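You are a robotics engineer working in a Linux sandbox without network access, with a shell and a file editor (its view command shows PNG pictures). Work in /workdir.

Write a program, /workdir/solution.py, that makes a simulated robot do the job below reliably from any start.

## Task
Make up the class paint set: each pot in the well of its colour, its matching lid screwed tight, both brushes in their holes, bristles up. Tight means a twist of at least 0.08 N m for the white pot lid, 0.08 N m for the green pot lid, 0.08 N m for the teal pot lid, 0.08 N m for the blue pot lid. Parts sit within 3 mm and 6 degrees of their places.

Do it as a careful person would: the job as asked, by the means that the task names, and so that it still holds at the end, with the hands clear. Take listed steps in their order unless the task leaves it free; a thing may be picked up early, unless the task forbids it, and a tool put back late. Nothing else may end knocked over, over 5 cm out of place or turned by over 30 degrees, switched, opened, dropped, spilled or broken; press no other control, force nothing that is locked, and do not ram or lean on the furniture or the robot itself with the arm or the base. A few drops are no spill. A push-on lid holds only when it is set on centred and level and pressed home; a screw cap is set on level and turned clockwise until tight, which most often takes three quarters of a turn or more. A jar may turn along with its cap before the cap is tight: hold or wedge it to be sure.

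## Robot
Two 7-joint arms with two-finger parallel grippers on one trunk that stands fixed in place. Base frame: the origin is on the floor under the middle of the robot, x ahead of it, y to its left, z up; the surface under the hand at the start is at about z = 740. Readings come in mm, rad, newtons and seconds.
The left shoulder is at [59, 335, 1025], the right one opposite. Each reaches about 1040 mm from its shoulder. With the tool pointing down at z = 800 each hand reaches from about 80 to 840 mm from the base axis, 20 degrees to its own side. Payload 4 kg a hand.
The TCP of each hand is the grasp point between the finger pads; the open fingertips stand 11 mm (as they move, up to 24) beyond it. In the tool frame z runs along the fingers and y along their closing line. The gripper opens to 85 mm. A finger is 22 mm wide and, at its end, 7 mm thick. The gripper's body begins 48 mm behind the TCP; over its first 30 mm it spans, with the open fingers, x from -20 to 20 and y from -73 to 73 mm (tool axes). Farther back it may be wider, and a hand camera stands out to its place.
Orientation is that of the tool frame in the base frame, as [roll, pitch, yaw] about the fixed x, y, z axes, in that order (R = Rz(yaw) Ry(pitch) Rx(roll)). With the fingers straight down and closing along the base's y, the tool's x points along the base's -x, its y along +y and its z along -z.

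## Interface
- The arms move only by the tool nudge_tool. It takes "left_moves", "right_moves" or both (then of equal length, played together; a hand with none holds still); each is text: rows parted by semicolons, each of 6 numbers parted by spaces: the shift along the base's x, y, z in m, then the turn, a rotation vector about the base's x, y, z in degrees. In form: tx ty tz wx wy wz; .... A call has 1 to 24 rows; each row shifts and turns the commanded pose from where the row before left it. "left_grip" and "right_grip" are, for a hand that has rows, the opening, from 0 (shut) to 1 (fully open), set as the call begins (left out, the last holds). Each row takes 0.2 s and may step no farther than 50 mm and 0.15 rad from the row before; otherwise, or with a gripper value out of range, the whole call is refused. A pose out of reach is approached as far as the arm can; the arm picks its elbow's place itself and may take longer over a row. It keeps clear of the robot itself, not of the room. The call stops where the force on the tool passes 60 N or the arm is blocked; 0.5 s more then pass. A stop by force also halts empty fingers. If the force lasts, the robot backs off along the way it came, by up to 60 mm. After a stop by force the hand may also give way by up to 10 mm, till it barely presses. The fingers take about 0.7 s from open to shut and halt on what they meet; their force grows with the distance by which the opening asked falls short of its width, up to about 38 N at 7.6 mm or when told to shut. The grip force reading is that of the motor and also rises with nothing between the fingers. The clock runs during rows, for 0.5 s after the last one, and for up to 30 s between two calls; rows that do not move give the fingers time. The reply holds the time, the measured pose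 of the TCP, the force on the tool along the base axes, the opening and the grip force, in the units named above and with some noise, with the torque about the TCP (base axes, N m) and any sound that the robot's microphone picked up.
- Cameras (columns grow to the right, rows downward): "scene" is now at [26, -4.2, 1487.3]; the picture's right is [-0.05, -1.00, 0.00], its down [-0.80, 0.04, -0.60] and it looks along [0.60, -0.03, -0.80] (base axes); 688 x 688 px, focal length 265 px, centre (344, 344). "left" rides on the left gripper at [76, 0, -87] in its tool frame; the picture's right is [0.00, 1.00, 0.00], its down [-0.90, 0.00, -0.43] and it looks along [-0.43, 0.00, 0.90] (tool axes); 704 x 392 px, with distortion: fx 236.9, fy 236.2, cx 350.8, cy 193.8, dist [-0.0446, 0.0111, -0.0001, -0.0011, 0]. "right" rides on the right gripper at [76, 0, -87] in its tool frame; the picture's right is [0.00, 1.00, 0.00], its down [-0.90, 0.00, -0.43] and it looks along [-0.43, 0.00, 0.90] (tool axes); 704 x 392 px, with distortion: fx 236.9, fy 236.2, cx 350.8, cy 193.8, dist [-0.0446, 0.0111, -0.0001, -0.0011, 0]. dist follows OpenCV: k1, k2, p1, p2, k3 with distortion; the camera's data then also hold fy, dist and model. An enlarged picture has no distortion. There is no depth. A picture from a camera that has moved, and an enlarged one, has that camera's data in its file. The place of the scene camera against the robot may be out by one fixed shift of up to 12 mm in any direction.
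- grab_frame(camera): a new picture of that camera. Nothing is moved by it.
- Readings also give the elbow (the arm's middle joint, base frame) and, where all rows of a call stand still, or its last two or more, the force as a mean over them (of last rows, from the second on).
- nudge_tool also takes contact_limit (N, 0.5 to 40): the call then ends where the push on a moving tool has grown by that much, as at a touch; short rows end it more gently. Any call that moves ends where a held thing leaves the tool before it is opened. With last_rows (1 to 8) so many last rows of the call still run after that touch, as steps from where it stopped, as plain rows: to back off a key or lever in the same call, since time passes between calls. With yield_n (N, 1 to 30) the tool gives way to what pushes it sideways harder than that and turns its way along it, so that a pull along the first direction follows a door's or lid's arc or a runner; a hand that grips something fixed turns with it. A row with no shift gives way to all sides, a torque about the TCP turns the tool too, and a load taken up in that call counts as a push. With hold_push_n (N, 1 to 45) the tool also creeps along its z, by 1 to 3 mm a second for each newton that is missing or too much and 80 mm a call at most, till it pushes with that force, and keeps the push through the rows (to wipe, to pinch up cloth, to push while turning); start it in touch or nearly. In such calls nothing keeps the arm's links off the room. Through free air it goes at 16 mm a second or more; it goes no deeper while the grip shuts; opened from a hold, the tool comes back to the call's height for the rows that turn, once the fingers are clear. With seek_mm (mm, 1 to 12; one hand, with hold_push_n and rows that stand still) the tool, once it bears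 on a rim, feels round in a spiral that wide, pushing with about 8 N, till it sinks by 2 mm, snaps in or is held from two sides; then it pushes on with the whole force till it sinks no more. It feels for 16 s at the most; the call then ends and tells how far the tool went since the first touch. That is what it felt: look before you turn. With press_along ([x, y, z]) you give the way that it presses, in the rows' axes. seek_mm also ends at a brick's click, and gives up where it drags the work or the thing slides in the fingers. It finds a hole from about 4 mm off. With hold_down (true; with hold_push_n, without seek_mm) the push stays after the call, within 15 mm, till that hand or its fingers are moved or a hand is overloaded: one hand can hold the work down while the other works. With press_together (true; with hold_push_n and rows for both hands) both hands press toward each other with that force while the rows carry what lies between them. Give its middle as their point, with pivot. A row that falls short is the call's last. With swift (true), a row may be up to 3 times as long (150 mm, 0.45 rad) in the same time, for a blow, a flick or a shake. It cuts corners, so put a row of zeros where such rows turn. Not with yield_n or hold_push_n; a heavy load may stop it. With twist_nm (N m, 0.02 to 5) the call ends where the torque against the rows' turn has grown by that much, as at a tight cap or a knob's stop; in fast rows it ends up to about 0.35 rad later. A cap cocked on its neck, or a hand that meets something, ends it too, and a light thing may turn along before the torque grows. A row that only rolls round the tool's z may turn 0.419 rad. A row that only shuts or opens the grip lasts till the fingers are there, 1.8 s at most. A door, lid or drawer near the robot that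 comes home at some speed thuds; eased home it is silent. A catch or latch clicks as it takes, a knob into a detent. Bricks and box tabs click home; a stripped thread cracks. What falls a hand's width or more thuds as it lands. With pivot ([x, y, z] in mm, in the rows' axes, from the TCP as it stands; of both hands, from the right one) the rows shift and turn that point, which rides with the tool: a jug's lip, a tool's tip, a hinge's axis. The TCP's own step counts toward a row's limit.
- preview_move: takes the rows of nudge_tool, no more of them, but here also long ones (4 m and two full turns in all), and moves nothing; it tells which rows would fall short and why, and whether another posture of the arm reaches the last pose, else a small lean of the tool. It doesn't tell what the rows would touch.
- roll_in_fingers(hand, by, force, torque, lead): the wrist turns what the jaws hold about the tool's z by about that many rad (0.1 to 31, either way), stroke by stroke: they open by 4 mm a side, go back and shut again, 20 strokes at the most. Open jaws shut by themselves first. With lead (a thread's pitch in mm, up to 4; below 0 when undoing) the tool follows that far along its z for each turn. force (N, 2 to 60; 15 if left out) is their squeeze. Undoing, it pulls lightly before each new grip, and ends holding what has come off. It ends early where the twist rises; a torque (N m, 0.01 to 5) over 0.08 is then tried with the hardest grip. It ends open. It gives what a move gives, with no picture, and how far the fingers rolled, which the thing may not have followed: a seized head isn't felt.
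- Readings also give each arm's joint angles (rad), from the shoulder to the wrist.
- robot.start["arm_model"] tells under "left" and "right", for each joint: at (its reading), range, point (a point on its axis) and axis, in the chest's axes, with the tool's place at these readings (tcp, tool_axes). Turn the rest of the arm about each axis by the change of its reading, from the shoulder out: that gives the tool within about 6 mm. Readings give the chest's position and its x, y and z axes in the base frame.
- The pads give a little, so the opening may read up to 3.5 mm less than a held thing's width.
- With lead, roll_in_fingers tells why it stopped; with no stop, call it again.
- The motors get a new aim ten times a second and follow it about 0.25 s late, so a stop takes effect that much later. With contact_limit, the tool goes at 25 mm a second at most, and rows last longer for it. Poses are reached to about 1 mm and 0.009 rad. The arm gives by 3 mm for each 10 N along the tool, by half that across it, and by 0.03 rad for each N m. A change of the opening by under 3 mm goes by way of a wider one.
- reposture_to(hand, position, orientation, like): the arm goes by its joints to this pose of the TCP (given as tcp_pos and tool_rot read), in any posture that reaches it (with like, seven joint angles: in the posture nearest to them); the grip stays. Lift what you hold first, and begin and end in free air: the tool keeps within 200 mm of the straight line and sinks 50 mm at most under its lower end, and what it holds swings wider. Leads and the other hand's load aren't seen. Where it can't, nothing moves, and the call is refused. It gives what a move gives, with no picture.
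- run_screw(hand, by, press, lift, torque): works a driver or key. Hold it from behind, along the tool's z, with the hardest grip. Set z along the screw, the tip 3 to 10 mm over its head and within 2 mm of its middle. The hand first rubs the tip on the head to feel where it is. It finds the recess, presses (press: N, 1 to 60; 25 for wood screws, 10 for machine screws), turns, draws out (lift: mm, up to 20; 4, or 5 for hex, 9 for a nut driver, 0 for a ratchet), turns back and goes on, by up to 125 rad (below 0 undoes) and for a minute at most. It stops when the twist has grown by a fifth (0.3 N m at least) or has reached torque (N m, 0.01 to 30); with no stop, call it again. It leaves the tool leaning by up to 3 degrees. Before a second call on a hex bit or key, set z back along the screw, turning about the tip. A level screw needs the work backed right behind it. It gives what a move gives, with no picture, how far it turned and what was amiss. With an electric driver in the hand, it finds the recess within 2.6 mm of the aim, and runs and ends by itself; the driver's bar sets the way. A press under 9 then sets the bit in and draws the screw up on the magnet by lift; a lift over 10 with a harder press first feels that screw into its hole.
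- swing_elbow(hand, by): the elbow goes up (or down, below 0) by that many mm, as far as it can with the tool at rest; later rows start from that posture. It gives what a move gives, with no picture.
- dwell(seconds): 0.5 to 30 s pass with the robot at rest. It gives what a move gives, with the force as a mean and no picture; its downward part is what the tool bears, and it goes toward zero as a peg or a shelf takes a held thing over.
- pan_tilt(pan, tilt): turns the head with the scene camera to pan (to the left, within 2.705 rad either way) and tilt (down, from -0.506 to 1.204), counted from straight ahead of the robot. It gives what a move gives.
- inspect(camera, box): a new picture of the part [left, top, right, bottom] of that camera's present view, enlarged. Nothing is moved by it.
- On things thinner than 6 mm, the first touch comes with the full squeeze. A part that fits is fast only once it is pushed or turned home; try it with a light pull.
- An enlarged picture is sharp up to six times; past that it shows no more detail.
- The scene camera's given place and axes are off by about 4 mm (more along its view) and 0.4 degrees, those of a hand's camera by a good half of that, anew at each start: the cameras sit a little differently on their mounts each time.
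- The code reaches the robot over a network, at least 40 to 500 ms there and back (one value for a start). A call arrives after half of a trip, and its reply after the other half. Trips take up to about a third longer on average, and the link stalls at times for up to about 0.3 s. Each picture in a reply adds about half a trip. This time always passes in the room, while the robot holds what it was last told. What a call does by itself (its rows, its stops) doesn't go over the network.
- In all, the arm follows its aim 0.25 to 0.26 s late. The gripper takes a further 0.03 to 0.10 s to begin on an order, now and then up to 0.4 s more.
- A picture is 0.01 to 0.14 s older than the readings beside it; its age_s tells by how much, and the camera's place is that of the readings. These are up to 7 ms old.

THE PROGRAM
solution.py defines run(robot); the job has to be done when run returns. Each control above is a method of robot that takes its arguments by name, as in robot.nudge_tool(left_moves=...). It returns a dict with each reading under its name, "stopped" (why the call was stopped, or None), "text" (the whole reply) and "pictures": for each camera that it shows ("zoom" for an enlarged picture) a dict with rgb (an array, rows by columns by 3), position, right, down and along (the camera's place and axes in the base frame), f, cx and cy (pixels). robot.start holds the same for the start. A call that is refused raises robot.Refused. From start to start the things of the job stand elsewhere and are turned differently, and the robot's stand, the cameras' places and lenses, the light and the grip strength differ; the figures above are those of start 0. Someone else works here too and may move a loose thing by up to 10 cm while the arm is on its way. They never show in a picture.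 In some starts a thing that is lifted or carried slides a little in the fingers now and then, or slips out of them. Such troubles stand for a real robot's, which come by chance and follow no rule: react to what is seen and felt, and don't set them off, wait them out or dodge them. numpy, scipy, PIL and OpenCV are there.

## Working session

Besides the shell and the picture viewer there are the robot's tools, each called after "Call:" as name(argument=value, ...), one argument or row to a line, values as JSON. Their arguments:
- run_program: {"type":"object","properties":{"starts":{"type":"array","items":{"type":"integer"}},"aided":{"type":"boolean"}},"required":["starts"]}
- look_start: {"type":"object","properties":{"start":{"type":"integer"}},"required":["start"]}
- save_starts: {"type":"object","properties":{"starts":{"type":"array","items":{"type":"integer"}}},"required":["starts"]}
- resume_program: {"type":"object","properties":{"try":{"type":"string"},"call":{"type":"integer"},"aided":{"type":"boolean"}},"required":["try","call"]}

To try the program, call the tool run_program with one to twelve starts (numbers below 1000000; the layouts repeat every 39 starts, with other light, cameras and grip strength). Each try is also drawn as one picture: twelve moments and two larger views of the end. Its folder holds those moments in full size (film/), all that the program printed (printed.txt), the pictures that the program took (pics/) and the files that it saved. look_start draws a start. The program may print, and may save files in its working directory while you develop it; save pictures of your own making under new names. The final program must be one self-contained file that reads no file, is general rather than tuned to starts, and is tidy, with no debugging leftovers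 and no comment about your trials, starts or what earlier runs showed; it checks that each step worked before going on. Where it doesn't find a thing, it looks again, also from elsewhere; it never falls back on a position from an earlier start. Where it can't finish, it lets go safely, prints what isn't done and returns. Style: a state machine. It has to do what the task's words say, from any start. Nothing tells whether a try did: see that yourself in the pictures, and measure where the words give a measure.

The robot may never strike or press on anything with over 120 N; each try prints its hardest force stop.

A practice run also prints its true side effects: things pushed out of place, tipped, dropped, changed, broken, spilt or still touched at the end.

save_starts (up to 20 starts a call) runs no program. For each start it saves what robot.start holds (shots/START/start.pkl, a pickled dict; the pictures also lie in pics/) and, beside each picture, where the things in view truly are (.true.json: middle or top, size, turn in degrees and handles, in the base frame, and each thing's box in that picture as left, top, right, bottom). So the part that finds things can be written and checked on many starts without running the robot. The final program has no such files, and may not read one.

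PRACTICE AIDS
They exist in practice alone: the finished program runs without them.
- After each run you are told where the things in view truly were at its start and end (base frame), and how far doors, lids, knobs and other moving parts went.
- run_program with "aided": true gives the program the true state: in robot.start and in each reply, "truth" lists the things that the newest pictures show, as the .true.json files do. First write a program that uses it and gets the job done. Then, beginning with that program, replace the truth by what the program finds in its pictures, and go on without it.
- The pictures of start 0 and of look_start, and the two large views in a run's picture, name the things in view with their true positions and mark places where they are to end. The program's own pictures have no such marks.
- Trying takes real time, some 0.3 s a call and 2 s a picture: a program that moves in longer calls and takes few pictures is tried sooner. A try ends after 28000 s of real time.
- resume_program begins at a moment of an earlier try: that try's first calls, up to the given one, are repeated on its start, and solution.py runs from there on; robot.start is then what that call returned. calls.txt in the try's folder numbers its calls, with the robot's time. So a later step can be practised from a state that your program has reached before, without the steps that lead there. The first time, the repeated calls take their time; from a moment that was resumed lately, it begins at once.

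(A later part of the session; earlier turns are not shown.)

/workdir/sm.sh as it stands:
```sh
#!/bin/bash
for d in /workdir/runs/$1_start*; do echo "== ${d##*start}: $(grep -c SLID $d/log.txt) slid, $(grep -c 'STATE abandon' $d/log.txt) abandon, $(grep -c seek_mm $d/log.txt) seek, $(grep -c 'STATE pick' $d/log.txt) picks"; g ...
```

Call:
run_program(
  starts=[102,103,104,105,106,107,108,109,110,111,112,113],
  aided=true,
)

```text
start 102: the program ran to its end; ended at 972 s after 631 calls; force stops 0; side effects: none; picture: runs/026_start102/film.png
truly, at the start (base frame, mm): paint pot holder middle [592.0, 12.0, 754.0], turned -79.0 degrees; white enamel pot middle [450.0, 41.0, 766.0], turned -8.0 degrees; green enamel pot middle [649.0, 177.0, 758.0], turned -97.0 degrees; teal enamel pot middle [493.0, 429.0, 766.0], turned -45.0 degrees; blue enamel pot middle [624.0, 437.0, 766.0], turned 138.0 degrees; chubby yellow brush middle [704.0, -323.0, 821.0], turned -92.0 degrees; chubby yellow brush middle [706.0, -253.0, 821.0], turned -92.0 degrees; white pot lid middle [706.0, -369.0, 764.0], turned -34.0 degrees; green pot lid middle [719.0, -112.0, 746.0], turned 2.0 degrees; teal pot lid middle [460.0, -265.0, 746.0], turned -76.0 degrees; blue pot lid middle [580.0, -431.0, 746.0], turned -27.0 degrees; lid board middle [625.0, -289.0, 749.0], turned -92.0 degrees; pot board middle [608.0, 306.0, 746.0], turned -90.0 degrees
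truly, at the end (base frame, mm): paint pot holder middle [592.0, 12.0, 754.0], turned -79.0 degrees; white enamel pot middle [562.0, 107.0, 778.0], turned 9.0 degrees; green enamel pot middle [574.0, 42.0, 778.0], turned 99.0 degrees; teal enamel pot middle [586.0, -23.0, 778.0], turned -171.0 degrees; blue enamel pot middle [598.0, -87.0, 778.0], turned 9.0 degrees; chubby yellow brush middle [623.0, 85.0, 827.0], turned -51.0 degrees; chubby yellow brush middle [647.0, -44.0, 827.0], turned -79.0 degrees; white pot lid middle [562.0, 107.0, 801.0], turned 112.0 degrees; green pot lid middle [574.0, 42.0, 801.0], turned -92.0 degrees; teal pot lid middle [586.0, -23.0, 801.0], turned 124.0 degrees; blue pot lid middle [598.0, -87.0, 801.0], turned -119.0 degrees; pot board middle [608.0, 306.0, 746.0], turned -90.0 degrees; lid board middle [625.0, -289.0, 749.0], turned -92.0 degrees

start 103: the program ran to its end; ended at 884 s after 541 calls; force stops 0; side effects: none; picture: runs/026_start103/film.png
truly, at the start (base frame, mm): paint pot holder middle [595.0, 75.0, 754.0], turned 51.0 degrees; white enamel pot middle [638.0, 514.0, 758.0], turned -170.0 degrees; green enamel pot middle [568.0, 434.0, 778.0], turned 104.0 degrees; teal enamel pot middle [509.0, 303.0, 766.0], turned -149.0 degrees; blue enamel pot middle [701.0, 266.0, 778.0], turned -71.0 degrees; chubby yellow brush middle [750.0, -243.0, 821.0], turned -93.0 degrees; chubby yellow brush middle [754.0, -173.0, 821.0], turned -93.0 degrees; white pot lid middle [543.0, -165.0, 746.0], turned 122.0 degrees; green pot lid middle [674.0, -147.0, 764.0], turned 130.0 degrees; teal pot lid middle [552.0, -343.0, 746.0], turned 95.0 degrees; blue pot lid middle [741.0, -122.0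, 764.0], turned -107.0 degrees; pot board middle [658.0, 355.0, 746.0], turned -90.0 degrees; lid board middle [672.0, -209.0, 749.0], turned -93.0 degrees
truly, at the end (base frame, mm): paint pot holder middle [595.0, 75.0, 754.0], turned 51.0 degrees; white enamel pot middle [542.0, -10.0, 778.0], turned 140.0 degrees; green enamel pot middle [583.0, 42.0, 778.0], turned 49.0 degrees; teal enamel pot middle [625.0, 93.0, 778.0], turned 139.0 degrees; blue enamel pot middle [666.0, 144.0, 778.0], turned -131.0 degrees; chubby yellow brush middle [519.0, 51.0, 827.0], turned -70.0 degrees; chubby yellow brush middle [602.0, 154.0, 827.0], turned -70.0 degrees; white pot lid middle [542.0, -10.0, 801.0], turned -27.0 degrees; green pot lid middle [583.0, 42.0, 801.0], turned -37.0 degrees; teal pot lid middle [625.0, 93.0, 801.0], turned -40.0 degrees; blue pot lid middle [666.0, 144.0, 801.0], turned 132.0 degrees; pot board middle [658.0, 355.0, 746.0], turned -90.0 degrees; lid board middle [672.0, -209.0, 749.0], turned -93.0 degrees

start 104: the program ran to its end; ended at 959 s after 635 calls; force stops 0; side effects: none; picture: runs/026_start104/film.png
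truly, at the start (base frame, mm): paint pot holder middle [585.0, -1.0, 754.0], turned -177.0 degrees; white enamel pot middle [518.0, 148.0, 766.0], turned 55.0 degrees; green enamel pot middle [661.0, 338.0, 778.0], turned 172.0 degrees; teal enamel pot middle [663.0, 174.0, 766.0], turned -97.0 degrees; blue enamel pot middle [790.0, 385.0, 758.0], turned 155.0 degrees; chubby yellow brush middle [738.0, -295.0, 821.0], turned -90.0 degrees; chubby yellow brush middle [738.0, -225.0, 821.0], turned -90.0 degrees; white pot lid middle [786.0, -245.0, 746.0], turned 78.0 degrees; green pot lid middle [671.0, -334.0, 764.0], turned 72.0 degrees; teal pot lid middle [500.0, -213.0, 746.0], turned -57.0 degrees; blue pot lid middle [626.0, -211.0, 764.0], turned -113.0 degrees; pot board middle [642.0, 352.0, 746.0], turned -88.0 degrees
truly, at the end (base frame, mm): paint pot holder middle [585.0, -1.0, 754.0], turned -177.0 degrees; white enamel pot middle [683.0, 16.0, 778.0], turned 91.0 degrees; green enamel pot middle [617.0, 13.0, 778.0], turned -179.0 degrees; teal enamel pot middle [551.0, 10.0, 778.0], turned -89.0 degrees; blue enamel pot middle [485.0, 6.0, 778.0], turned 2.0 degrees; chubby yellow brush middle [653.0, -42.0, 827.0], turned -55.0 degrees; chubby yellow brush middle [521.0, -48.0, 827.0], turned -65.0 degrees; white pot lid middle [683.0, 16.0, 801.0], turned -148.0 degrees; green pot lid middle [617.0, 13.0, 801.0], turned -78.0 degrees; teal pot lid middle [551.0, 10.0, 801.0], turned 138.0 degrees; blue pot lid middle [485.0, 6.0, 801.0], turned 90.0 degrees; pot board middle [642.0, 352.0, 746.0], turned -88.0 degrees; lid board middle [658.0, -265.0, 749.0], turned -90.0 degrees

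start 105: the program ran to its end; ended at 866 s after 573 calls; force stops 0; side effects: none; picture: runs/026_start105/film.png
truly, at the start (base frame, mm): paint pot holder middle [640.0, -93.0, 754.0], turned -87.0 degrees; white enamel pot middle [682.0, 241.0, 778.0], turned 22.0 degrees; green enamel pot middle [526.0, 60.0, 766.0], turned 143.0 degrees; teal enamel pot middle [797.0, 92.0, 758.0], turned 64.0 degrees; blue enamel pot middle [570.0, 288.0, 778.0], turned 170.0 degrees; chubby yellow brush middle [741.0, -413.0, 821.0], turned -97.0 degrees; chubby yellow brush middle [750.0, -343.0, 821.0], turned -97.0 degrees; white pot lid middle [589.0, -476.0, 756.0], turned 153.0 degrees; green pot lid middle [503.0, -243.0, 746.0], turned 154.0 degrees; teal pot lid middle [498.0, -398.0, 746.0], turned -60.0 degrees; blue pot lid middle [744.0, -180.0, 746.0], turned 2.0 degrees; pot board middle [669.0, 218.0, 746.0], turned -97.0 degrees; lid board middle [666.0, -373.0, 749.0], turned -97.0 degrees
truly, at the end (base frame, mm): paint pot holder middle [640.0, -93.0, 754.0], turned -87.0 degrees; white enamel pot middle [623.0, 5.0, 778.0], turned 1.0 degrees; green enamel pot middle [626.0, -61.0, 778.0], turned 91.0 degrees; teal enamel pot middle [630.0, -127.0, 778.0], turned -179.0 degrees; blue enamel pot middle [633.0, -193.0, 778.0], turned 91.0 degrees; chubby yellow brush middle [681.0, -26.0, 827.0], turned -65.0 degrees; chubby yellow brush middle [687.0, -157.0, 827.0], turned -68.0 degrees; white pot lid middle [623.0, 5.0, 801.0], turned 63.0 degrees; green pot lid middle [626.0, -61.0, 801.0], turned -24.0 degrees; teal pot lid middle [630.0, -127.0, 801.0], turned 149.0 degrees; blue pot lid middle [633.0, -193.0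, 801.0], turned -176.0 degrees; lid board middle [666.0, -373.0, 749.0], turned -97.0 degrees; pot board middle [669.0, 218.0, 746.0], turned -97.0 degrees

start 106: the program ran to its end; ended at 1140 s after 669 calls; force stops 0; side effects: none; picture: runs/026_start106/film.png
truly, at the start (base frame, mm): paint pot holder middle [495.0, 77.0, 754.0], turned 137.0 degrees; white enamel pot middle [630.0, 504.0, 758.0], turned -25.0 degrees; green enamel pot middle [502.0, 400.0, 778.0], turned -100.0 degrees; teal enamel pot middle [540.0, 342.0, 778.0], turned 95.0 degrees; blue enamel pot middle [638.0, 212.0, 758.0], turned -103.0 degrees; chubby yellow brush middle [714.0, -254.0, 821.0], turned -84.0 degrees; chubby yellow brush middle [706.0, -184.0, 821.0], turned -84.0 degrees; white pot lid middle [460.0, -110.0, 746.0], turned 108.0 degrees; green pot lid middle [541.0, -326.0, 764.0], turned 44.0 degrees; teal pot lid middle [569.0, -214.0, 764.0], turned 169.0 degrees; blue pot lid middle [697.0, -114.0, 756.0], turned 144.0 degrees; lid board middle [631.0, -232.0, 749.0], turned -84.0 degrees; pot board middle [608.0, 355.0, 746.0], turned -90.0 degrees; orange t-shirt middle [867.0, -309.0, 781.0], its own corners (two of the hem, then the upper outer ends) [[849.0, -340.0, 745.0], [855.0, -281.0, 746.0], [838.0, -213.0, 745.0], [902.0, -372.0, 745.0]], the middle of its top edge [860.0, -275.0, 802.0], 16% lying open; grey shirt basket middle [863.0, -300.0, 770.0], turned -90.0 degrees
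truly, at the end (base frame, mm): paint pot holder middle [495.0, 77.0, 754.0], turned 137.0 degrees; white enamel pot middle [575.0, 18.0, 778.0], turned -135.0 degrees; green enamel pot middle [527.0, 63.0, 778.0], turned -135.0 degrees; teal enamel pot middle [479.0, 108.0, 778.0], turned 45.0 degrees; blue enamel pot middle [431.0, 154.0, 778.0], turned 45.0 degrees; chubby yellow brush middle [417.0, 90.0, 827.0], turned 21.0 degrees; chubby yellow brush middle [513.0, 0.0, 827.0], turned -56.0 degrees; white pot lid middle [575.0, 18.0, 801.0], turned -49.0 degrees; green pot lid middle [527.0, 63.0, 801.0], turned 72.0 degrees; teal pot lid middle [479.0, 108.0, 801.0], turned 19.0 degrees; blue pot lid middle [431.0, 154.0, 801.0], turned 16.0 degrees; pot board middle [608.0, 355.0, 746.0], turned -90.0 degrees; lid board middle [631.0, -232.0, 749.0], turned -84.0 degrees

start 107: the program ran to its end; ended at 1260 s after 656 calls; force stops 0; side effects: none; picture: runs/026_start107/film.png
truly, at the start (base frame, mm): paint pot holder middle [574.0, -80.0, 754.0], turned -160.0 degrees; white enamel pot middle [675.0, 336.0, 766.0], turned 140.0 degrees; green enamel pot middle [457.0, 306.0, 758.0], turned -42.0 degrees; teal enamel pot middle [570.0, 144.0, 778.0], turned -58.0 degrees; blue enamel pot middle [440.0, 82.0, 758.0], turned -64.0 degrees; chubby yellow brush middle [661.0, -398.0, 821.0], turned -91.0 degrees; chubby yellow brush middle [662.0, -328.0, 821.0], turned -91.0 degrees; white pot lid middle [692.0, -266.0, 756.0], turned -64.0 degrees; green pot lid middle [660.0, -504.0, 746.0], turned 25.0 degrees; teal pot lid middle [478.0, -382.0, 764.0], turned -52.0 degrees; blue pot lid middle [606.0, -380.0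, 764.0], turned -158.0 degrees; lid board middle [581.0, -366.0, 749.0], turned -91.0 degrees; pot board middle [608.0, 205.0, 746.0], turned -90.0 degrees; orange t-shirt middle [867.0, -458.0, 781.0], its own corners (two of the hem, then the upper outer ends) [[849.0, -490.0, 745.0], [856.0, -430.0, 746.0], [838.0, -362.0, 745.0], [902.0, -522.0, 745.0]], the middle of its top edge [860.0, -425.0, 802.0], 16% lying open; grey shirt basket middle [863.0, -450.0, 770.0], turned -90.0 degrees; leaflet middle [875.0, -82.0, 873.0], turned -87.0 degrees
truly, at the end (base frame, mm): paint pot holder middle [574.0, -80.0, 754.0], turned -160.0 degrees; white enamel pot middle [663.0, -35.0, 778.0], turned 108.0 degrees; green enamel pot middle [601.0, -58.0, 778.0], turned 18.0 degrees; teal enamel pot middle [538.0, -80.0, 778.0], turned -162.0 degrees; blue enamel pot middle [476.0, -102.0, 778.0], turned -72.0 degrees; chubby yellow brush middle [526.0, -144.0, 827.0], turned -69.0 degrees; chubby yellow brush middle [651.0, -100.0, 827.0], turned -64.0 degrees; white pot lid middle [663.0, -35.0, 801.0], turned 64.0 degrees; green pot lid middle [601.0, -58.0, 801.0], turned 145.0 degrees; teal pot lid middle [538.0, -80.0, 801.0], turned 171.0 degrees; blue pot lid middle [476.0, -102.0, 801.0], turned 45.0 degrees; lid board middle [581.0, -366.0, 749.0], turned -91.0 degrees; pot board middle [608.0, 205.0, 746.0], turned -90.0 degrees; orange t-shirt middle [867.0, -458.0, 781.0], its own corners (two of the hem, then the upper outer ends) [[849.0, -490.0, 745.0], [856.0, -430.0, 746.0], [838.0, -362.0, 745.0], [902.0, -522.0, 745.0]], the middle of its top edge [860.0, -425.0, 802.0], 16% lying open

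start 108: the program ran to its end; ended at 958 s after 549 calls; force stops 0; side effects: none; picture: runs/026_start108/film.png
truly, at the start (base frame, mm): paint pot holder middle [608.0, 34.0, 754.0], turned -100.0 degrees; white enamel pot middle [556.0, 336.0, 778.0], turned -92.0 degrees; green enamel pot middle [702.0, 240.0, 778.0], turned 109.0 degrees; teal enamel pot middle [584.0, 392.0, 778.0], turned -97.0 degrees; blue enamel pot middle [467.0, 180.0, 766.0], turned -101.0 degrees; chubby yellow brush middle [691.0, -292.0, 821.0], turned -81.0 degrees; chubby yellow brush middle [680.0, -223.0, 821.0], turned -81.0 degrees; white pot lid middle [479.0, -64.0, 746.0], turned -77.0 degrees; green pot lid middle [644.0, -256.0, 764.0], turned -168.0 degrees; teal pot lid middle [446.0, -354.0, 746.0], turned -69.0 degrees; blue pot lid middle [548.0, -365.0, 764.0], turned -80.0 degrees; pot board middle [608.0, 305.0, 746.0], turned -90.0 degrees; leaflet middle [861.0, 29.0, 873.0], turned -88.0 degrees
truly, at the end (base frame, mm): paint pot holder middle [608.0, 35.0, 754.0], turned -100.0 degrees; white enamel pot middle [612.0, 135.0, 778.0], turned -101.0 degrees; green enamel pot middle [601.0, 69.0, 778.0], turned 169.0 degrees; teal enamel pot middle [591.0, 4.0, 778.0], turned 169.0 degrees; blue enamel pot middle [580.0, -61.0, 778.0], turned -101.0 degrees; chubby yellow brush middle [640.0, -37.0, 827.0], turned -58.0 degrees; chubby yellow brush middle [662.0, 93.0, 827.0], turned -79.0 degrees; white pot lid middle [612.0, 135.0, 801.0], turned 123.0 degrees; green pot lid middle [601.0, 69.0, 801.0], turned 41.0 degrees; teal pot lid middle [591.0, 4.0, 801.0], turned 143.0 degrees; blue pot lid middle [580.0, -61.0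, 801.0], turned 123.0 degrees; pot board middle [608.0, 305.0, 746.0], turned -90.0 degrees; lid board middle [607.0, -275.0, 749.0], turned -81.0 degrees

start 109: the program ran to its end; ended at 966 s after 541 calls; force stops 0; side effects: none; picture: runs/026_start109/film.png
truly, at the start (base frame, mm): paint pot holder middle [645.0, -47.0, 754.0], turned 178.0 degrees; white enamel pot middle [745.0, 104.0, 766.0], turned 166.0 degrees; green enamel pot middle [819.0, 322.0, 778.0], turned -84.0 degrees; teal enamel pot middle [548.0, 221.0, 766.0], turned 104.0 degrees; blue enamel pot middle [672.0, 248.0, 778.0], turned 131.0 degrees; chubby yellow brush middle [733.0, -374.0, 821.0], turned -118.0 degrees; chubby yellow brush middle [766.0, -312.0, 821.0], turned -118.0 degrees; white pot lid middle [680.0, -346.0, 764.0], turned 61.0 degrees; green pot lid middle [586.0, -279.0, 764.0], turned 3.0 degrees; teal pot lid middle [742.0, -218.0, 756.0], turned -158.0 degrees; blue pot lid middle [688.0, -189.0, 756.0], turned 151.0 degrees; pot board middle [712.0, 263.0, 746.0], turned -97.0 degrees
truly, at the end (base frame, mm): paint pot holder middle [645.0, -48.0, 754.0], turned 178.0 degrees; white enamel pot middle [745.0, -40.0, 778.0], turned 176.0 degrees; green enamel pot middle [679.0, -37.0, 778.0], turned -94.0 degrees; teal enamel pot middle [613.0, -34.0, 778.0], turned 86.0 degrees; blue enamel pot middle [547.0, -32.0, 778.0], turned 177.0 degrees; chubby yellow brush middle [577.0, -88.0, 827.0], turned -84.0 degrees; chubby yellow brush middle [709.0, -95.0, 827.0], turned -107.0 degrees; white pot lid middle [745.0, -40.0, 801.0], turned -87.0 degrees; green pot lid middle [679.0, -37.0, 801.0], turned -150.0 degrees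; teal pot lid middle [613.0, -34.0, 801.0], turned -22.0 degrees; blue pot lid middle [547.0, -32.0, 801.0], turned -27.0 degrees; lid board middle [677.0, -309.0, 749.0], turned -118.0 degrees; pot board middle [712.0, 263.0, 746.0], turned -97.0 degrees

start 110: the program ran to its end; ended at 1106 s after 620 calls; force stops 0; side effects: none; picture: runs/026_start110/film.png
truly, at the start (base frame, mm): paint pot holder middle [563.0, -75.0, 754.0], turned -7.0 degrees; white enamel pot middle [447.0, 260.0, 758.0], turned -79.0 degrees; green enamel pot middle [712.0, 202.0, 778.0], turned -149.0 degrees; teal enamel pot middle [440.0, 86.0, 766.0], turned -105.0 degrees; blue enamel pot middle [521.0, 163.0, 778.0], turned -110.0 degrees; chubby yellow brush middle [657.0, -390.0, 821.0], turned -94.0 degrees; chubby yellow brush middle [661.0, -320.0, 821.0], turned -94.0 degrees; white pot lid middle [701.0, -344.0, 756.0], turned -23.0 degrees; green pot lid middle [522.0, -314.0, 764.0], turned -100.0 degrees; teal pot lid middle [680.0, -464.0, 756.0], turned -138.0 degrees; blue pot lid middle [592.0, -490.0, 746.0], turned -161.0 degrees; pot board middle [617.0, 213.0, 746.0], turned -86.0 degrees; lid board middle [579.0, -355.0, 749.0], turned -94.0 degrees; leaflet middle [861.0, -90.0, 873.0], turned -91.0 degrees
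truly, at the end (base frame, mm): paint pot holder middle [563.0, -75.0, 754.0], turned -7.0 degrees; white enamel pot middle [463.0, -75.0, 778.0], turned 82.0 degrees; green enamel pot middle [529.0, -83.0, 778.0], turned -98.0 degrees; teal enamel pot middle [594.0, -91.0, 778.0], turned -98.0 degrees; blue enamel pot middle [660.0, -98.0, 778.0], turned 171.0 degrees; chubby yellow brush middle [502.0, -23.0, 827.0], turned -56.0 degrees; chubby yellow brush middle [634.0, -39.0, 827.0], turned -77.0 degrees; white pot lid middle [463.0, -75.0, 801.0], turned -37.0 degrees; green pot lid middle [529.0, -83.0, 801.0], turned 96.0 degrees; teal pot lid middle [594.0, -91.0, 801.0], turned 149.0 degrees; blue pot lid middle [660.0, -98.0, 801.0], turned 97.0 degrees; lid board middle [579.0, -355.0, 749.0], turned -94.0 degrees; pot board middle [617.0, 213.0, 746.0], turned -86.0 degrees; orange t-shirt middle [867.0, -458.0, 781.0], its own corners (two of the hem, then the upper outer ends) [[849.0, -490.0, 745.0], [856.0, -430.0, 746.0], [838.0, -362.0, 745.0], [902.0, -522.0, 745.0]], the middle of its top edge [860.0, -425.0, 802.0], 16% lying open

start 111: the program ran to its end; ended at 1085 s after 633 calls; force stops 0; side effects: none; picture: runs/026_start111/film.png
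truly, at the start (base frame, mm): paint pot holder middle [619.0, -14.0, 754.0], turned 171.0 degrees; white enamel pot middle [570.0, 282.0, 778.0], turned -66.0 degrees; green enamel pot middle [499.0, 315.0, 758.0], turned 30.0 degrees; teal enamel pot middle [605.0, 391.0, 778.0], turned 43.0 degrees; blue enamel pot middle [492.0, 198.0, 758.0], turned -123.0 degrees; chubby yellow brush middle [749.0, -301.0, 821.0], turned -96.0 degrees; chubby yellow brush middle [756.0, -232.0, 821.0], turned -96.0 degrees; white pot lid middle [768.0, -194.0, 764.0], turned 71.0 degrees; green pot lid middle [679.0, -416.0, 746.0], turned -82.0 degrees; teal pot lid middle [602.0, -413.0, 746.0], turned 112.0 degrees; blue pot lid middle [631.0, -270.0, 764.0], turned -93.0 degrees; pot board middle [658.0, 305.0, 746.0], turned -90.0 degrees; lid board middle [673.0, -263.0, 749.0], turned -96.0 degrees
truly, at the end (base frame, mm): paint pot holder middle [619.0, -14.0, 754.0], turned 171.0 degrees; white enamel pot middle [719.0, -18.0, 778.0], turned -101.0 degrees; green enamel pot middle [654.0, -8.0, 778.0], turned -11.0 degrees; teal enamel pot middle [589.0, 3.0, 778.0], turned -10.0 degrees; blue enamel pot middle [524.0, 14.0, 778.0], turned 169.0 degrees; chubby yellow brush middle [677.0, -69.0, 827.0], turned -80.0 degrees; chubby yellow brush middle [547.0, -47.0, 827.0], turned -50.0 degrees; white pot lid middle [719.0, -18.0, 801.0], turned -29.0 degrees; green pot lid middle [654.0, -8.0, 801.0], turned -93.0 degrees; teal pot lid middle [589.0, 3.0, 801.0], turned -20.0 degrees; blue pot lid middle [524.0, 14.0, 801.0], turned 112.0 degrees; pot board middle [658.0, 305.0, 746.0], turned -90.0 degrees; lid board middle [673.0, -263.0, 749.0], turned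 -96.0 degrees

start 112: the program ran to its end; ended at 1247 s after 796 calls; force stops 0; side effects: none; picture: runs/026_start112/film.png
truly, at the start (base frame, mm): paint pot holder middle [598.0, -80.0, 754.0], turned -90.0 degrees; white enamel pot middle [672.0, 81.0, 770.0], turned -29.0 degrees; green enamel pot middle [713.0, 295.0, 778.0], turned -138.0 degrees; teal enamel pot middle [479.0, -25.0, 766.0], turned 17.0 degrees; blue enamel pot middle [446.0, 98.0, 766.0], turned -21.0 degrees; chubby yellow brush middle [698.0, -399.0, 821.0], turned -94.0 degrees; chubby yellow brush middle [703.0, -329.0, 821.0], turned -94.0 degrees; white pot lid middle [727.0, -67.0, 746.0], turned 94.0 degrees; green pot lid middle [638.0, -307.0, 764.0], turned -19.0 degrees; teal pot lid middle [755.0, -459.0, 758.0], turned -102.0 degrees; blue pot lid middle [446.0, -280.0, 746.0], turned -154.0 degrees; pot board middle [608.0, 205.0, 746.0], turned -90.0 degrees; lid board middle [621.0, -363.0, 749.0], turned -94.0 degrees
truly, at the end (base frame, mm): paint pot holder middle [598.0, -80.0, 754.0], turned -90.0 degrees; white enamel pot middle [586.0, 19.0, 778.0], turned -2.0 degrees; green enamel pot middle [586.0, -47.0, 778.0], turned -92.0 degrees; teal enamel pot middle [586.0, -113.0, 778.0], turned -1.0 degrees; blue enamel pot middle [586.0, -179.0, 778.0], turned -91.0 degrees; chubby yellow brush middle [642.0, -146.0, 827.0], turned -88.0 degrees; chubby yellow brush middle [642.0, -13.0, 827.0], turned 44.0 degrees; white pot lid middle [586.0, 19.0, 801.0], turned 142.0 degrees; green pot lid middle [586.0, -47.0, 801.0], turned 169.0 degrees; teal pot lid middle [586.0, -113.0, 801.0], turned -115.0 degrees; blue pot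 lid middle [586.0, -179.0, 801.0], turned 31.0 degrees; lid board middle [621.0, -363.0, 749.0], turned -94.0 degrees; pot board middle [608.0, 205.0, 746.0], turned -90.0 degrees

start 113: the program ran to its end; ended at 996 s after 618 calls; force stops 0; side effects: none; picture: runs/026_start113/film.png
truly, at the start (base frame, mm): paint pot holder middle [575.0, 48.0, 754.0], turned 6.0 degrees; white enamel pot middle [744.0, 389.0, 758.0], turned 83.0 degrees; green enamel pot middle [590.0, 248.0, 778.0], turned 52.0 degrees; teal enamel pot middle [439.0, 222.0, 758.0], turned -106.0 degrees; blue enamel pot middle [526.0, 439.0, 770.0], turned 151.0 degrees; chubby yellow brush middle [688.0, -295.0, 821.0], turned -90.0 degrees; chubby yellow brush middle [688.0, -225.0, 821.0], turned -90.0 degrees; white pot lid middle [536.0, -134.0, 746.0], turned -109.0 degrees; green pot lid middle [557.0, -394.0, 746.0], turned 4.0 degrees; teal pot lid middle [479.0, -179.0, 746.0], turned 58.0 degrees; blue pot lid middle [607.0, -249.0, 764.0], turned -135.0 degrees; pot board middle [606.0, 311.0, 746.0], turned -90.0 degrees; lid board middle [608.0, -265.0, 749.0], turned -90.0 degrees; leaflet middle [855.0, 43.0, 873.0], turned -86.0 degrees
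truly, at the end (base frame, mm): paint pot holder middle [575.0, 49.0, 754.0], turned 6.0 degrees; white enamel pot middle [478.0, 27.0, 778.0], turned 94.0 degrees; green enamel pot middle [543.0, 33.0, 778.0], turned 94.0 degrees; teal enamel pot middle [609.0, 40.0, 778.0], turned 95.0 degrees; blue enamel pot middle [675.0, 47.0, 778.0], turned 94.0 degrees; chubby yellow brush middle [636.0, 99.0, 827.0], turned -62.0 degrees; chubby yellow brush middle [504.0, 86.0, 827.0], turned -66.0 degrees; white pot lid middle [478.0, 27.0, 801.0], turned 41.0 degrees; green pot lid middle [543.0, 33.0, 801.0], turned -80.0 degrees; teal pot lid middle [609.0, 40.0, 801.0], turned -141.0 degrees; blue pot lid middle [675.0, 47.0, 801.0], turned 90.0 degrees; pot board middle [606.0, 311.0, 746.0], turned -90.0 degrees; lid board middle [608.0, -265.0, 749.0], turned -90.0 degrees
```

```bash
cd /workdir && ./sm.sh 026 2>&1 | head -100; cat build.sh; diff -r src /tmp/src_026 && echo same
```

```text
== 102: 1 slid, 0 abandon, 0 seek, 13 picks
 1 carry, teal pot: the held thing left the tool
== 103: 1 slid, 0 abandon, 0 seek, 10 picks
== 104: 1 slid, 0 abandon, 0 seek, 14 picks
 1 drag, white lid: no hand has room to touch it
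 1 measure, white lid: it is not where it seemed to be
 1 pick, teal lid: it has moved
== 105: 0 slid, 0 abandon, 0 seek, 11 picks
== 106: 1 slid, 0 abandon, 0 seek, 14 picks
 1 carry, yellow brush: the held thing left the tool
 1 pick, green lid: it has moved
== 107: 1 slid, 0 abandon, 1 seek, 13 picks
 1 carry, green lid: the arm cannot get there
 1 pick, teal pot: it has moved
== 108: 0 slid, 0 abandon, 0 seek, 10 picks
== 109: 0 slid, 0 abandon, 1 seek, 10 picks
== 110: 0 slid, 0 abandon, 1 seek, 12 picks
 1 carry, teal pot: the held thing left the tool
== 111: 0 slid, 0 abandon, 1 seek, 12 picks
== 112: 0 slid, 0 abandon, 0 seek, 20 picks
 1 carry, yellow brush: the held thing left the tool
 1 drag, yellow brush: no grip clears the things round it, and what it rests on would be dragged along
 1 pick, teal lid: it is not in the fingers
 3 pick, teal lid: the hand met something
== 113: 0 slid, 0 abandon, 0 seek, 13 picks
 1 pick, teal pot: it has moved
#!/bin/bash
# build.sh [dev]
cd /workdir; cat src/*.py > solution.py
[ "$1" = dev ] && cat dev/tail.py ${2:+dev/$2.py} >> solution.py
python -c "import solution" && wc -l solution.py
same
```

```bash
cd /workdir && ./build.sh && awk 'length>120' solution.py | head; grep -n -i -E "truth|open\(|pickle|debug|start [0-9]|trial|TODO|imwrite|save" solution.py | head -20; sed -n 1,420p solution.py
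```

```text
1758 solution.py
746:    trials = skin + lifts[:, None, None] * ray
747:    depths = np.max([0 * lifts] + [-solid.distance(trials).min(-1) for solid in solids
908:        trials = np.array([twisted(pose, np.r_[0, 0, 0, hinge * lean])
910:        span, pitch = norm(self.wrist(trials)), self.joints_for(trials)[:, 1]
912:        return trials[shortfall.argmin()]
"""Makes up the class paint set: pots into their wells, lids screwed on, brushes in their holes.

The head camera finds the things and the hand cameras measure them, both by fitting edge models.
A planner picks grips that clear the neighbours and turn fallen parts upright. A state machine
does one transfer at a time and looks at the table again after each. Lengths are in mm.
"""
import contextlib
import functools
import itertools
from collections import Counter, namedtuple

import cv2
import numpy as np
from scipy import ndimage
from scipy.spatial.transform import Rotation

# ---------------------------------------------------------------------------------- geometry

X, Y, UP = np.eye(3)
DOWN = np.diag([-1.0, 1.0, -1.0])


def dot(a, b):
    return np.einsum('...i,...i', a, b)


def norm(v):
    return np.sqrt(dot(v, v))


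def unit(v):
    return v / (norm(v)[..., None] + 1e-12)


def level(v):
    return v * np.array([1.0, 1.0, 0.0])


def angle_between(a, b):
    return np.arccos(np.clip(dot(unit(a), unit(b)), -1, 1))


def turn(vector):
    return Rotation.from_rotvec(vector).as_matrix()


def turn_between(start, end):
    """The rotation vector, in base axes, that takes one pose's axes to another's."""
    return Rotation.from_matrix(end[:3, :3] @ start[:3, :3].T).as_rotvec()


def swing(a, b):
    """The least rotation that takes direction a to direction b."""
    return turn(unit(np.cross(a, b)) * angle_between(a, b)[..., None])


def axes(x, z):
    """The rotation with this z axis whose x axis is nearest to x."""
    z = unit(z)
    x = unit(x - z * dot(x, z)[..., None])
    return np.stack([x, np.cross(z, x), np.broadcast_to(z, x.shape)], axis=-1)


def frame(position=(0, 0, 0), rotation=np.eye(3)):
    pose = np.eye(4)
    pose[:3, :3], pose[:3, 3] = rotation, position
    return pose


def inverse(pose):
    return np.linalg.inv(pose)


def shifted(pose, shift):
    return frame(shift) @ pose


def twisted(pose, twist):
    """The pose shifted by twist[:3] and turned about its origin by twist[3:]."""
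    return frame(pose[:3, 3] + twist[:3], turn(twist[3:]) @ pose[:3, :3])


def spun(pose, centre, angle):
    """The pose turned about the vertical through a point."""
    return frame(centre, turn(angle * UP)) @ shifted(pose, -centre)


def twist_between(start, end):
    return np.r_[end[:3, 3] - start[:3, 3], turn_between(start, end)]


def backed_off(pose, distance):
    return pose @ frame(-distance * UP)


def outward(pose, points):
    return points @ pose[:3, :3].T + pose[:3, 3]


def inward(pose, points):
    return (points - pose[:3, 3]) @ pose[:3, :3]


def grid(*ranges):
    return np.stack(np.meshgrid(*ranges, indexing='ij'), -1).reshape(-1, len(ranges)).astype(float)


def compass(count):
    """Evenly spread level directions."""
    angles = np.arange(count) * 2 * np.pi / count
    return np.stack([np.cos(angles), np.sin(angles), 0 * angles], -1)


class Solid:
    """A box, or a cylinder about its own z axis."""

    def __init__(self, pose, half, is_round=False):
        self.pose, self.half, self.is_round = pose, np.array(half, float), is_round

    @classmethod
    def box(cls, low, high):
        low, high = np.minimum(low, high), np.maximum(low, high)
        return cls(frame((low + high) / 2), (high - low) / 2)

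    @classmethod
    def rod(cls, radius, low, high):
        return cls(frame(UP * (low + high) / 2), (radius, radius, (high - low) / 2), True)

    def at(self, pose):
        return Solid(pose @ self.pose, self.half, self.is_round)

    def distance(self, points):
        """Signed distance from the surface."""
        local = inward(self.pose, points)
        over = np.abs(local) - self.half
        if self.is_round:
            over = np.stack([norm(local[..., :2]) - self.half[0], over[..., 2]], -1)
        return norm(np.maximum(over, 0)) + np.minimum(over.max(-1), 0)

    def hides(self, eye, points, grow=0.0):
        """Whether the solid lies between the eye and each point."""
        start, half = inward(self.pose, points), self.half + grow
        way = inward(self.pose, eye) - start + 1e-9
        a, b = (-half - start) / way, (half - start) / way
        enter, leave = np.minimum(a, b), np.maximum(a, b)
        if self.is_round:
            speed = dot(way[..., :2], way[..., :2])
            middle = -dot(start[..., :2], way[..., :2]) / speed
            square = middle ** 2 - (dot(start[..., :2], start[..., :2]) - half[0] ** 2) / speed
            chord = np.sign(square) * np.sqrt(np.abs(square))
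            enter[..., :2], leave[..., :2] = (middle - chord)[..., None], (middle + chord)[..., None]
        return np.maximum(enter.max(-1), 0) < np.minimum(leave.min(-1), 1)

    def skin(self, step):
        """Points all over the surface, about a step apart."""
        ticks = [np.linspace(-h, h, int(np.ceil(2 * h / step)) + 1) for h in self.half]
        points = grid(*ticks)
        points = points[(np.abs(points) > self.half - 1e-6).any(-1)]
        if self.is_round:
            points[:, :2] = unit(points[:, :2]) * np.abs(points[:, :2]).max(-1, keepdims=True)
        return outward(self.pose, points)


# ------------------------------------------------------------------------- the things' shapes

TABLE_Z = 740.0
COLOURS = ('white', 'green', 'teal', 'blue')
WELLS = grid([-99, -33, 33, 99], [-12], [14])
PATCHES = WELLS - 37 * Y
HOLES = grid([-66, 66], [44], [14])
BOARD_HOLES = grid([-40, 30], [80], [9])
WELL_DEPTH, HOLE_DEPTH, BOARD_HOLE_DEPTH = 16.0, 16.0, 12.0
LID_OVERLAP, THREAD_TRAVEL, THREAD_LEAD = 5.0, 4.5, 3.0
SHOULDER, NECK_RADIUS = 15.0, 13.25
LABEL_LOW, LABEL_HIGH, LABEL_HALF = -7.4, 10.9, 15.3


def edge_samples(points, tangents, side_a, side_b, sharp):
    """Rows of point, tangent, the normals of the two faces that meet there, and sharpness.

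    A sharp edge shows where either face is seen, a smooth one only where it is the outline.
    """
    columns = np.broadcast_arrays(points, tangents, side_a, side_b)
    return np.hstack([*columns, np.full((len(columns[0]), 1), float(sharp))])


def line_edge(a, b, side_a, side_b, step=3.0, sharp=True):
    count = max(int(norm(b - a) / step), 1)
    along = (np.arange(count)[:, None] + 0.5) / count
    return edge_samples(a + (b - a) * along, unit(b - a), side_a, side_b, sharp)


def ring_edge(centre, radius, side_a=None, side_b=None, step=3.0):
    """A circle between two faces; one that is left out is the round wall."""
    out = compass(int(2 * np.pi * radius / step))
    return edge_samples(centre + out * radius, np.cross(UP, out), out if side_a is None else side_a,
                        out if side_b is None else side_b, True)


def wall_edges(*profile):
    """The outline of a round wall, given as pairs of height and radius."""
    out = compass(96)
    return np.vstack([line_edge(out[i] * r0 + UP * z0, out[i] * r1 + UP * z1, out[i - 2], out[i + 2],
                                sharp=False)
                      for (z0, r0), (z1, r1) in zip(profile, profile[1:]) for i in range(0, 96, 4)])


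def rectangle_edges(centre, half_a, half_b, step):
    face = unit(np.cross(half_a, half_b))
    corners = [centre + a * half_a + b * half_b for a, b in ((1, 1), (-1, 1), (-1, -1), (1, -1))]
    return np.vstack([line_edge(corners[i - 1], corners[i], face, face, step) for i in range(4)])


def rounded_box_edges(box, radius):
    rows, core = [], box.half - radius
    for k, sign_a, sign_b in itertools.product(range(3), (-1, 1), (-1, 1)):
        along, a, b = np.eye(3)[k], np.eye(3)[k - 1] * sign_a, np.eye(3)[k - 2] * sign_b
        normals = [a * np.cos(t) + b * np.sin(t) for t in np.linspace(0, np.pi / 2, 5)]
        for i in (1, 3):
            middle = box.pose[:3, 3] + (a + b) * core + normals[i] * radius
            rows.append(line_edge(middle - along * core, middle + along * core,
                                  normals[i - 1], normals[i + 1], sharp=False))
    return np.vstack(rows)


def wall_spots(count, radius, heights, across=(0,)):
    """Rows of point and normal on so many sides of a wall."""
    return np.array([np.r_[out * radius + np.cross(UP, out) * a + UP * z, out]
                     for out in compass(count) for z in heights for a in across])


def face_spots(height, radii):
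    """Rows of point and normal on the top or the bottom."""
    return np.array([np.r_[out * radius + UP * height, UP * np.sign(height)]
                     for out in compass(8) for radius in radii])


class Shape:
    """Solids for hiding and touching, edges to fit, and spots that bear paint or print."""

    def __init__(self, name, solids, edges, paint=(), ink=(), step=4.0):
        self.name, self.solids, self.edges = name, solids, np.vstack(edges)
        self.spots = np.vstack([np.zeros((0, 6)), *paint, *ink])
        self.is_ink = np.arange(len(self.spots)) >= sum(map(len, paint))
        self.skin = np.vstack([solid.skin(step) for solid in solids])
        self.radius = norm(self.skin).max()


def pot_shape():
    body = Solid.box((-18, -18, -26), (18, 18, SHOULDER))
    edges = [rounded_box_edges(body, 2.5), wall_edges((SHOULDER, NECK_RADIUS), (26, NECK_RADIUS)),
             ring_edge(26 * UP, NECK_RADIUS - 0.3, UP)]
    edges += [rectangle_edges(out * 18 + UP * (LABEL_LOW + LABEL_HIGH) / 2,
                              np.cross(UP, out) * LABEL_HALF, UP * (LABEL_HIGH - LABEL_LOW) / 2, 4.5)
              for out in compass(4)]
    paint = [wall_spots(4, 18, (-22, -18, -14), (-12, -6, 0, 6, 12)), face_spots(-26, (6, 13)),
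             wall_spots(12, NECK_RADIUS, [21])]
    ink = [wall_spots(4, 18, (-3, 1, 5), (-10, -5, 0, 5, 10))]
    return Shape('pot', [body, Solid.rod(NECK_RADIUS, SHOULDER, 26)], edges, paint, ink)


def lid_shape():
    edges = [wall_edges((-6, 17), (6, 17)), ring_edge(6.4 * UP, 16.85, UP), ring_edge(-6.5 * UP, 17, -UP),
             ring_edge(-6.5 * UP, 14.45, -UP, -UP)]
    paint = [wall_spots(16, 17, [0]), face_spots(6.5, (5, 10, 14)), face_spots(-6.5, (5, 10, 15.5))]
    return Shape('lid', [Solid.rod(17, -6.5, 6.5)], edges, paint)


def brush_shape():
    edges = [wall_edges((-75, 5.6), (21, 5.7), (29, 5.1), (53.5, 4), (58, 4.2), (65, 3.4), (75, 0.5)),
             ring_edge(-75 * UP, 5.5, -UP, step=1.0), ring_edge(29 * UP, 5.1, step=1.5), ring_edge(53.5 * UP, 4)]
    paint = [wall_spots(6, 5.7, range(-70, 26, 5))]
    return Shape('brush', [Solid.rod(5.7, -75, 29), Solid.rod(4, 29, 75)], edges, paint)


def slab_shape(name, half, marks=()):
    top = rectangle_edges(half[2] * UP, half[0] * X, half[1] * Y, 6.0)
    return Shape(name, [Solid(frame(), half)], [top, *marks], step=6.0)


POT, LID, BRUSH = pot_shape(), lid_shape(), brush_shape()
HOLDER = slab_shape('holder', (140, 65, 14),
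                    [rectangle_edges(well, 18.5 * X, 18.5 * Y, 4.0) for well in WELLS]
                    + [ring_edge(hole, 6.5, UP, UP, 2.0) for hole in HOLES])
POT_BOARD = slab_shape('pot board', (100, 110, 6))
LID_BOARD = slab_shape('lid board', (100, 110, 9))

# A held part is kept as high above other things as it can slide down and yet stay in the fingers.
HOVER = {POT: 18, LID: 18, BRUSH: 54}


class Thing:
    def __init__(self, shape, pose, colour='wood'):
        self.shape, self.pose, self.colour, self.evidence = shape, pose, colour, None

    @property
    def centre(self):
        return self.pose[:3, 3]

    @property
    def axis(self):
        return self.pose[:3, 2]

    @property
    def solids(self):
        return [solid.at(self.pose) for solid in self.shape.solids]

    @property
    def skin(self):
        return outward(self.pose, self.shape.skin)

    def at(self, pose):
        return Thing(self.shape, pose, self.colour)


def solids_of(things):
    return [solid for thing in things for solid in thing.solids]


# ------------------------------------------------------------------ pictures and edge fitting

EDGE_HALF_STRENGTH = 0.03
CHANCE = 0.25
FREE = np.array([10, 10, 10, 0.5, 0.5, 0.5])
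SLIDING = np.array([10, 10, 1e-3, 1e-5, 1e-5, 0.3])
RESTING = np.array([10, 10, 1e-3, 0.5, 0.5, 0.5])
HELD_FAST = np.array([0.3, 0.3, 0.3, 0.005, 0.015, 0.005])
HELD_LOOSELY = np.array([2, 0.5, 2, 0.02, 0.1, 0.02])


class Camera:
    """A camera with what has been learnt of it: its colour cast and its error on the mount."""

    def __init__(self, robot, name):
        self.robot, self.name = robot, name
        self.error, self.table_colour = np.zeros(6), np.ones(3, np.float32)
        self.slack = np.repeat([8.0, 0.007] if name == 'scene' else [2.5, 0.004], 3)
        near_table = grid(range(350, 450, 10), range(-500, 500, 10), [TABLE_Z])
        self.wide = View.of(self, robot.start['pictures'][name])
        self.table_colour = np.median(self.wide.colours(near_table[self.wide.covers(near_table)]), axis=0)

    def zoom(self, mount, point, radius):
        """An enlarged view of the ball round a point, with the camera at this pose."""
        size, lens = np.array(self.wide.rgb.shape[1::-1]), self.wide.lens
        way = inward(mount, point)
        half = size / 2 * np.clip(2 * lens[0, 0] * radius / norm(way) / size[1], 1 / 6, 1)
        middle = np.clip((lens @ way)[:2] / way[2], half, size - half)
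        box = [round(edge) for edge in (*(middle - half), *(middle + half))]
        return View.of(self, self.robot.inspect(camera=self.name, box=box)['pictures']['zoom'])


def camera_pose(picture):
    return frame(picture['position'], axes(np.array(picture['right']), np.array(picture['along'])))


def sample(image, pixels):
    pixels = np.asarray(pixels, np.float32)
    if not pixels.size:
        return np.zeros(pixels.shape[:-1] + image.shape[2:], image.dtype)
    rows = pixels.reshape(len(pixels), -1, 2)
    return cv2.remap(image, rows, None, cv2.INTER_LINEAR).reshape(pixels.shape[:-1] + image.shape[2:])


def has_colour(rgb, colour):
    """Tells colours apart by their hue against the table's, which is (1, 1, 1)."""
    red, green, blue = np.moveaxis(np.log(rgb + 0.03), -1, 0)
    u, v = red - green, blue - green
    if colour == 'teal':
        return (u < -0.2) & (np.abs(v) < -0.5 * u)
    if colour == 'blue':
        return (v > 0.18) & (u > -0.9 * v)
    if colour == 'green':
        return (v < -0.2) & (u > 0.7 * v) & (u < np.where(v < -0.5, 0.06, -0.04))
    if colour == 'yellow':
        return (v < -0.75) & (u > 0.1) & (u < -0.45 * v)
    return (np.abs(u) < 0.16) & (v > -0.13) & (v < 0.18) & ((u > 0.035) | (green > 0.22)) & (green > -0.7)


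def colour_mask(rgb, colour):
    return cv2.blur(has_colour(cv2.GaussianBlur(rgb, (0, 0), 1.1), colour).astype(np.float32), (3, 3))


def fine_print(rgb):
    """Where thin dark strokes are gathered, from 0 to 1."""
    light = functools.reduce(np.minimum, cv2.split(cv2.GaussianBlur(rgb, (0, 0), 0.7)))
    closed = cv2.morphologyEx(light, cv2.MORPH_CLOSE, np.ones((5, 5)))
    return saturate(0.6 * cv2.GaussianBlur((closed - light) / (closed + 0.2), (0, 0), 2.5))


def gradient_tensor(rgb):
    """Products of the gradients (xx, xy, yy), summed over brightness and two hues."""
    red, green, blue = cv2.split(cv2.GaussianBlur(rgb, (0, 0), 0.8))
    light = (red + green + blue) / 3
    layers = [light] + [cv2.GaussianBlur(hue, (0, 0), 0.7) for hue in (2.5 * (red - green), 2 * (blue - green))]
    gx, gy = ([cv2.Sobel(layer, cv2.CV_32F, dx, 1 - dx, scale=1 / 8) for layer in layers] for dx in (1, 0))
    inside = cv2.erode((rgb[..., 1] > 0).astype(np.float32), np.ones((9, 9)))
    gain = inside / (0.3 + 0.7 * cv2.blur(light, (15, 15))) ** 2
    return cv2.merge([sum(map(np.multiply, a, b)) * gain for a, b in ((gx, gx), (gx, gy), (gy, gy))])


def in_strips(image_filter, image, height=240, margin=16):
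    """Applies a local filter strip by strip, to spare memory."""
    return np.vstack([image_filter(image[max(top - margin, 0):top + height + margin])[min(top, margin):][:height]
                      for top in range(0, len(image), height)])


class View:
    """A picture, in units of the table's colour, with the place of its camera."""

    def __init__(self, camera, rgb, lens, mount, gaze=np.eye(4), blinds=()):
        self.camera, self.rgb, self.lens = camera, rgb, lens
        self.mount, self.gaze, self.blinds = mount, gaze, list(blinds)
        self._paint = None, None

    @classmethod
    def of(cls, camera, picture):
        lens = np.array([[picture['f'], 0, picture['cx'] - 0.5],
                         [0, picture['f'], picture['cy'] - 0.5], [0, 0, 1]])
        rgb = (picture['rgb'].astype(np.float32) + 1) / camera.table_colour
        return cls(camera, rgb, lens, camera_pose(picture))
```

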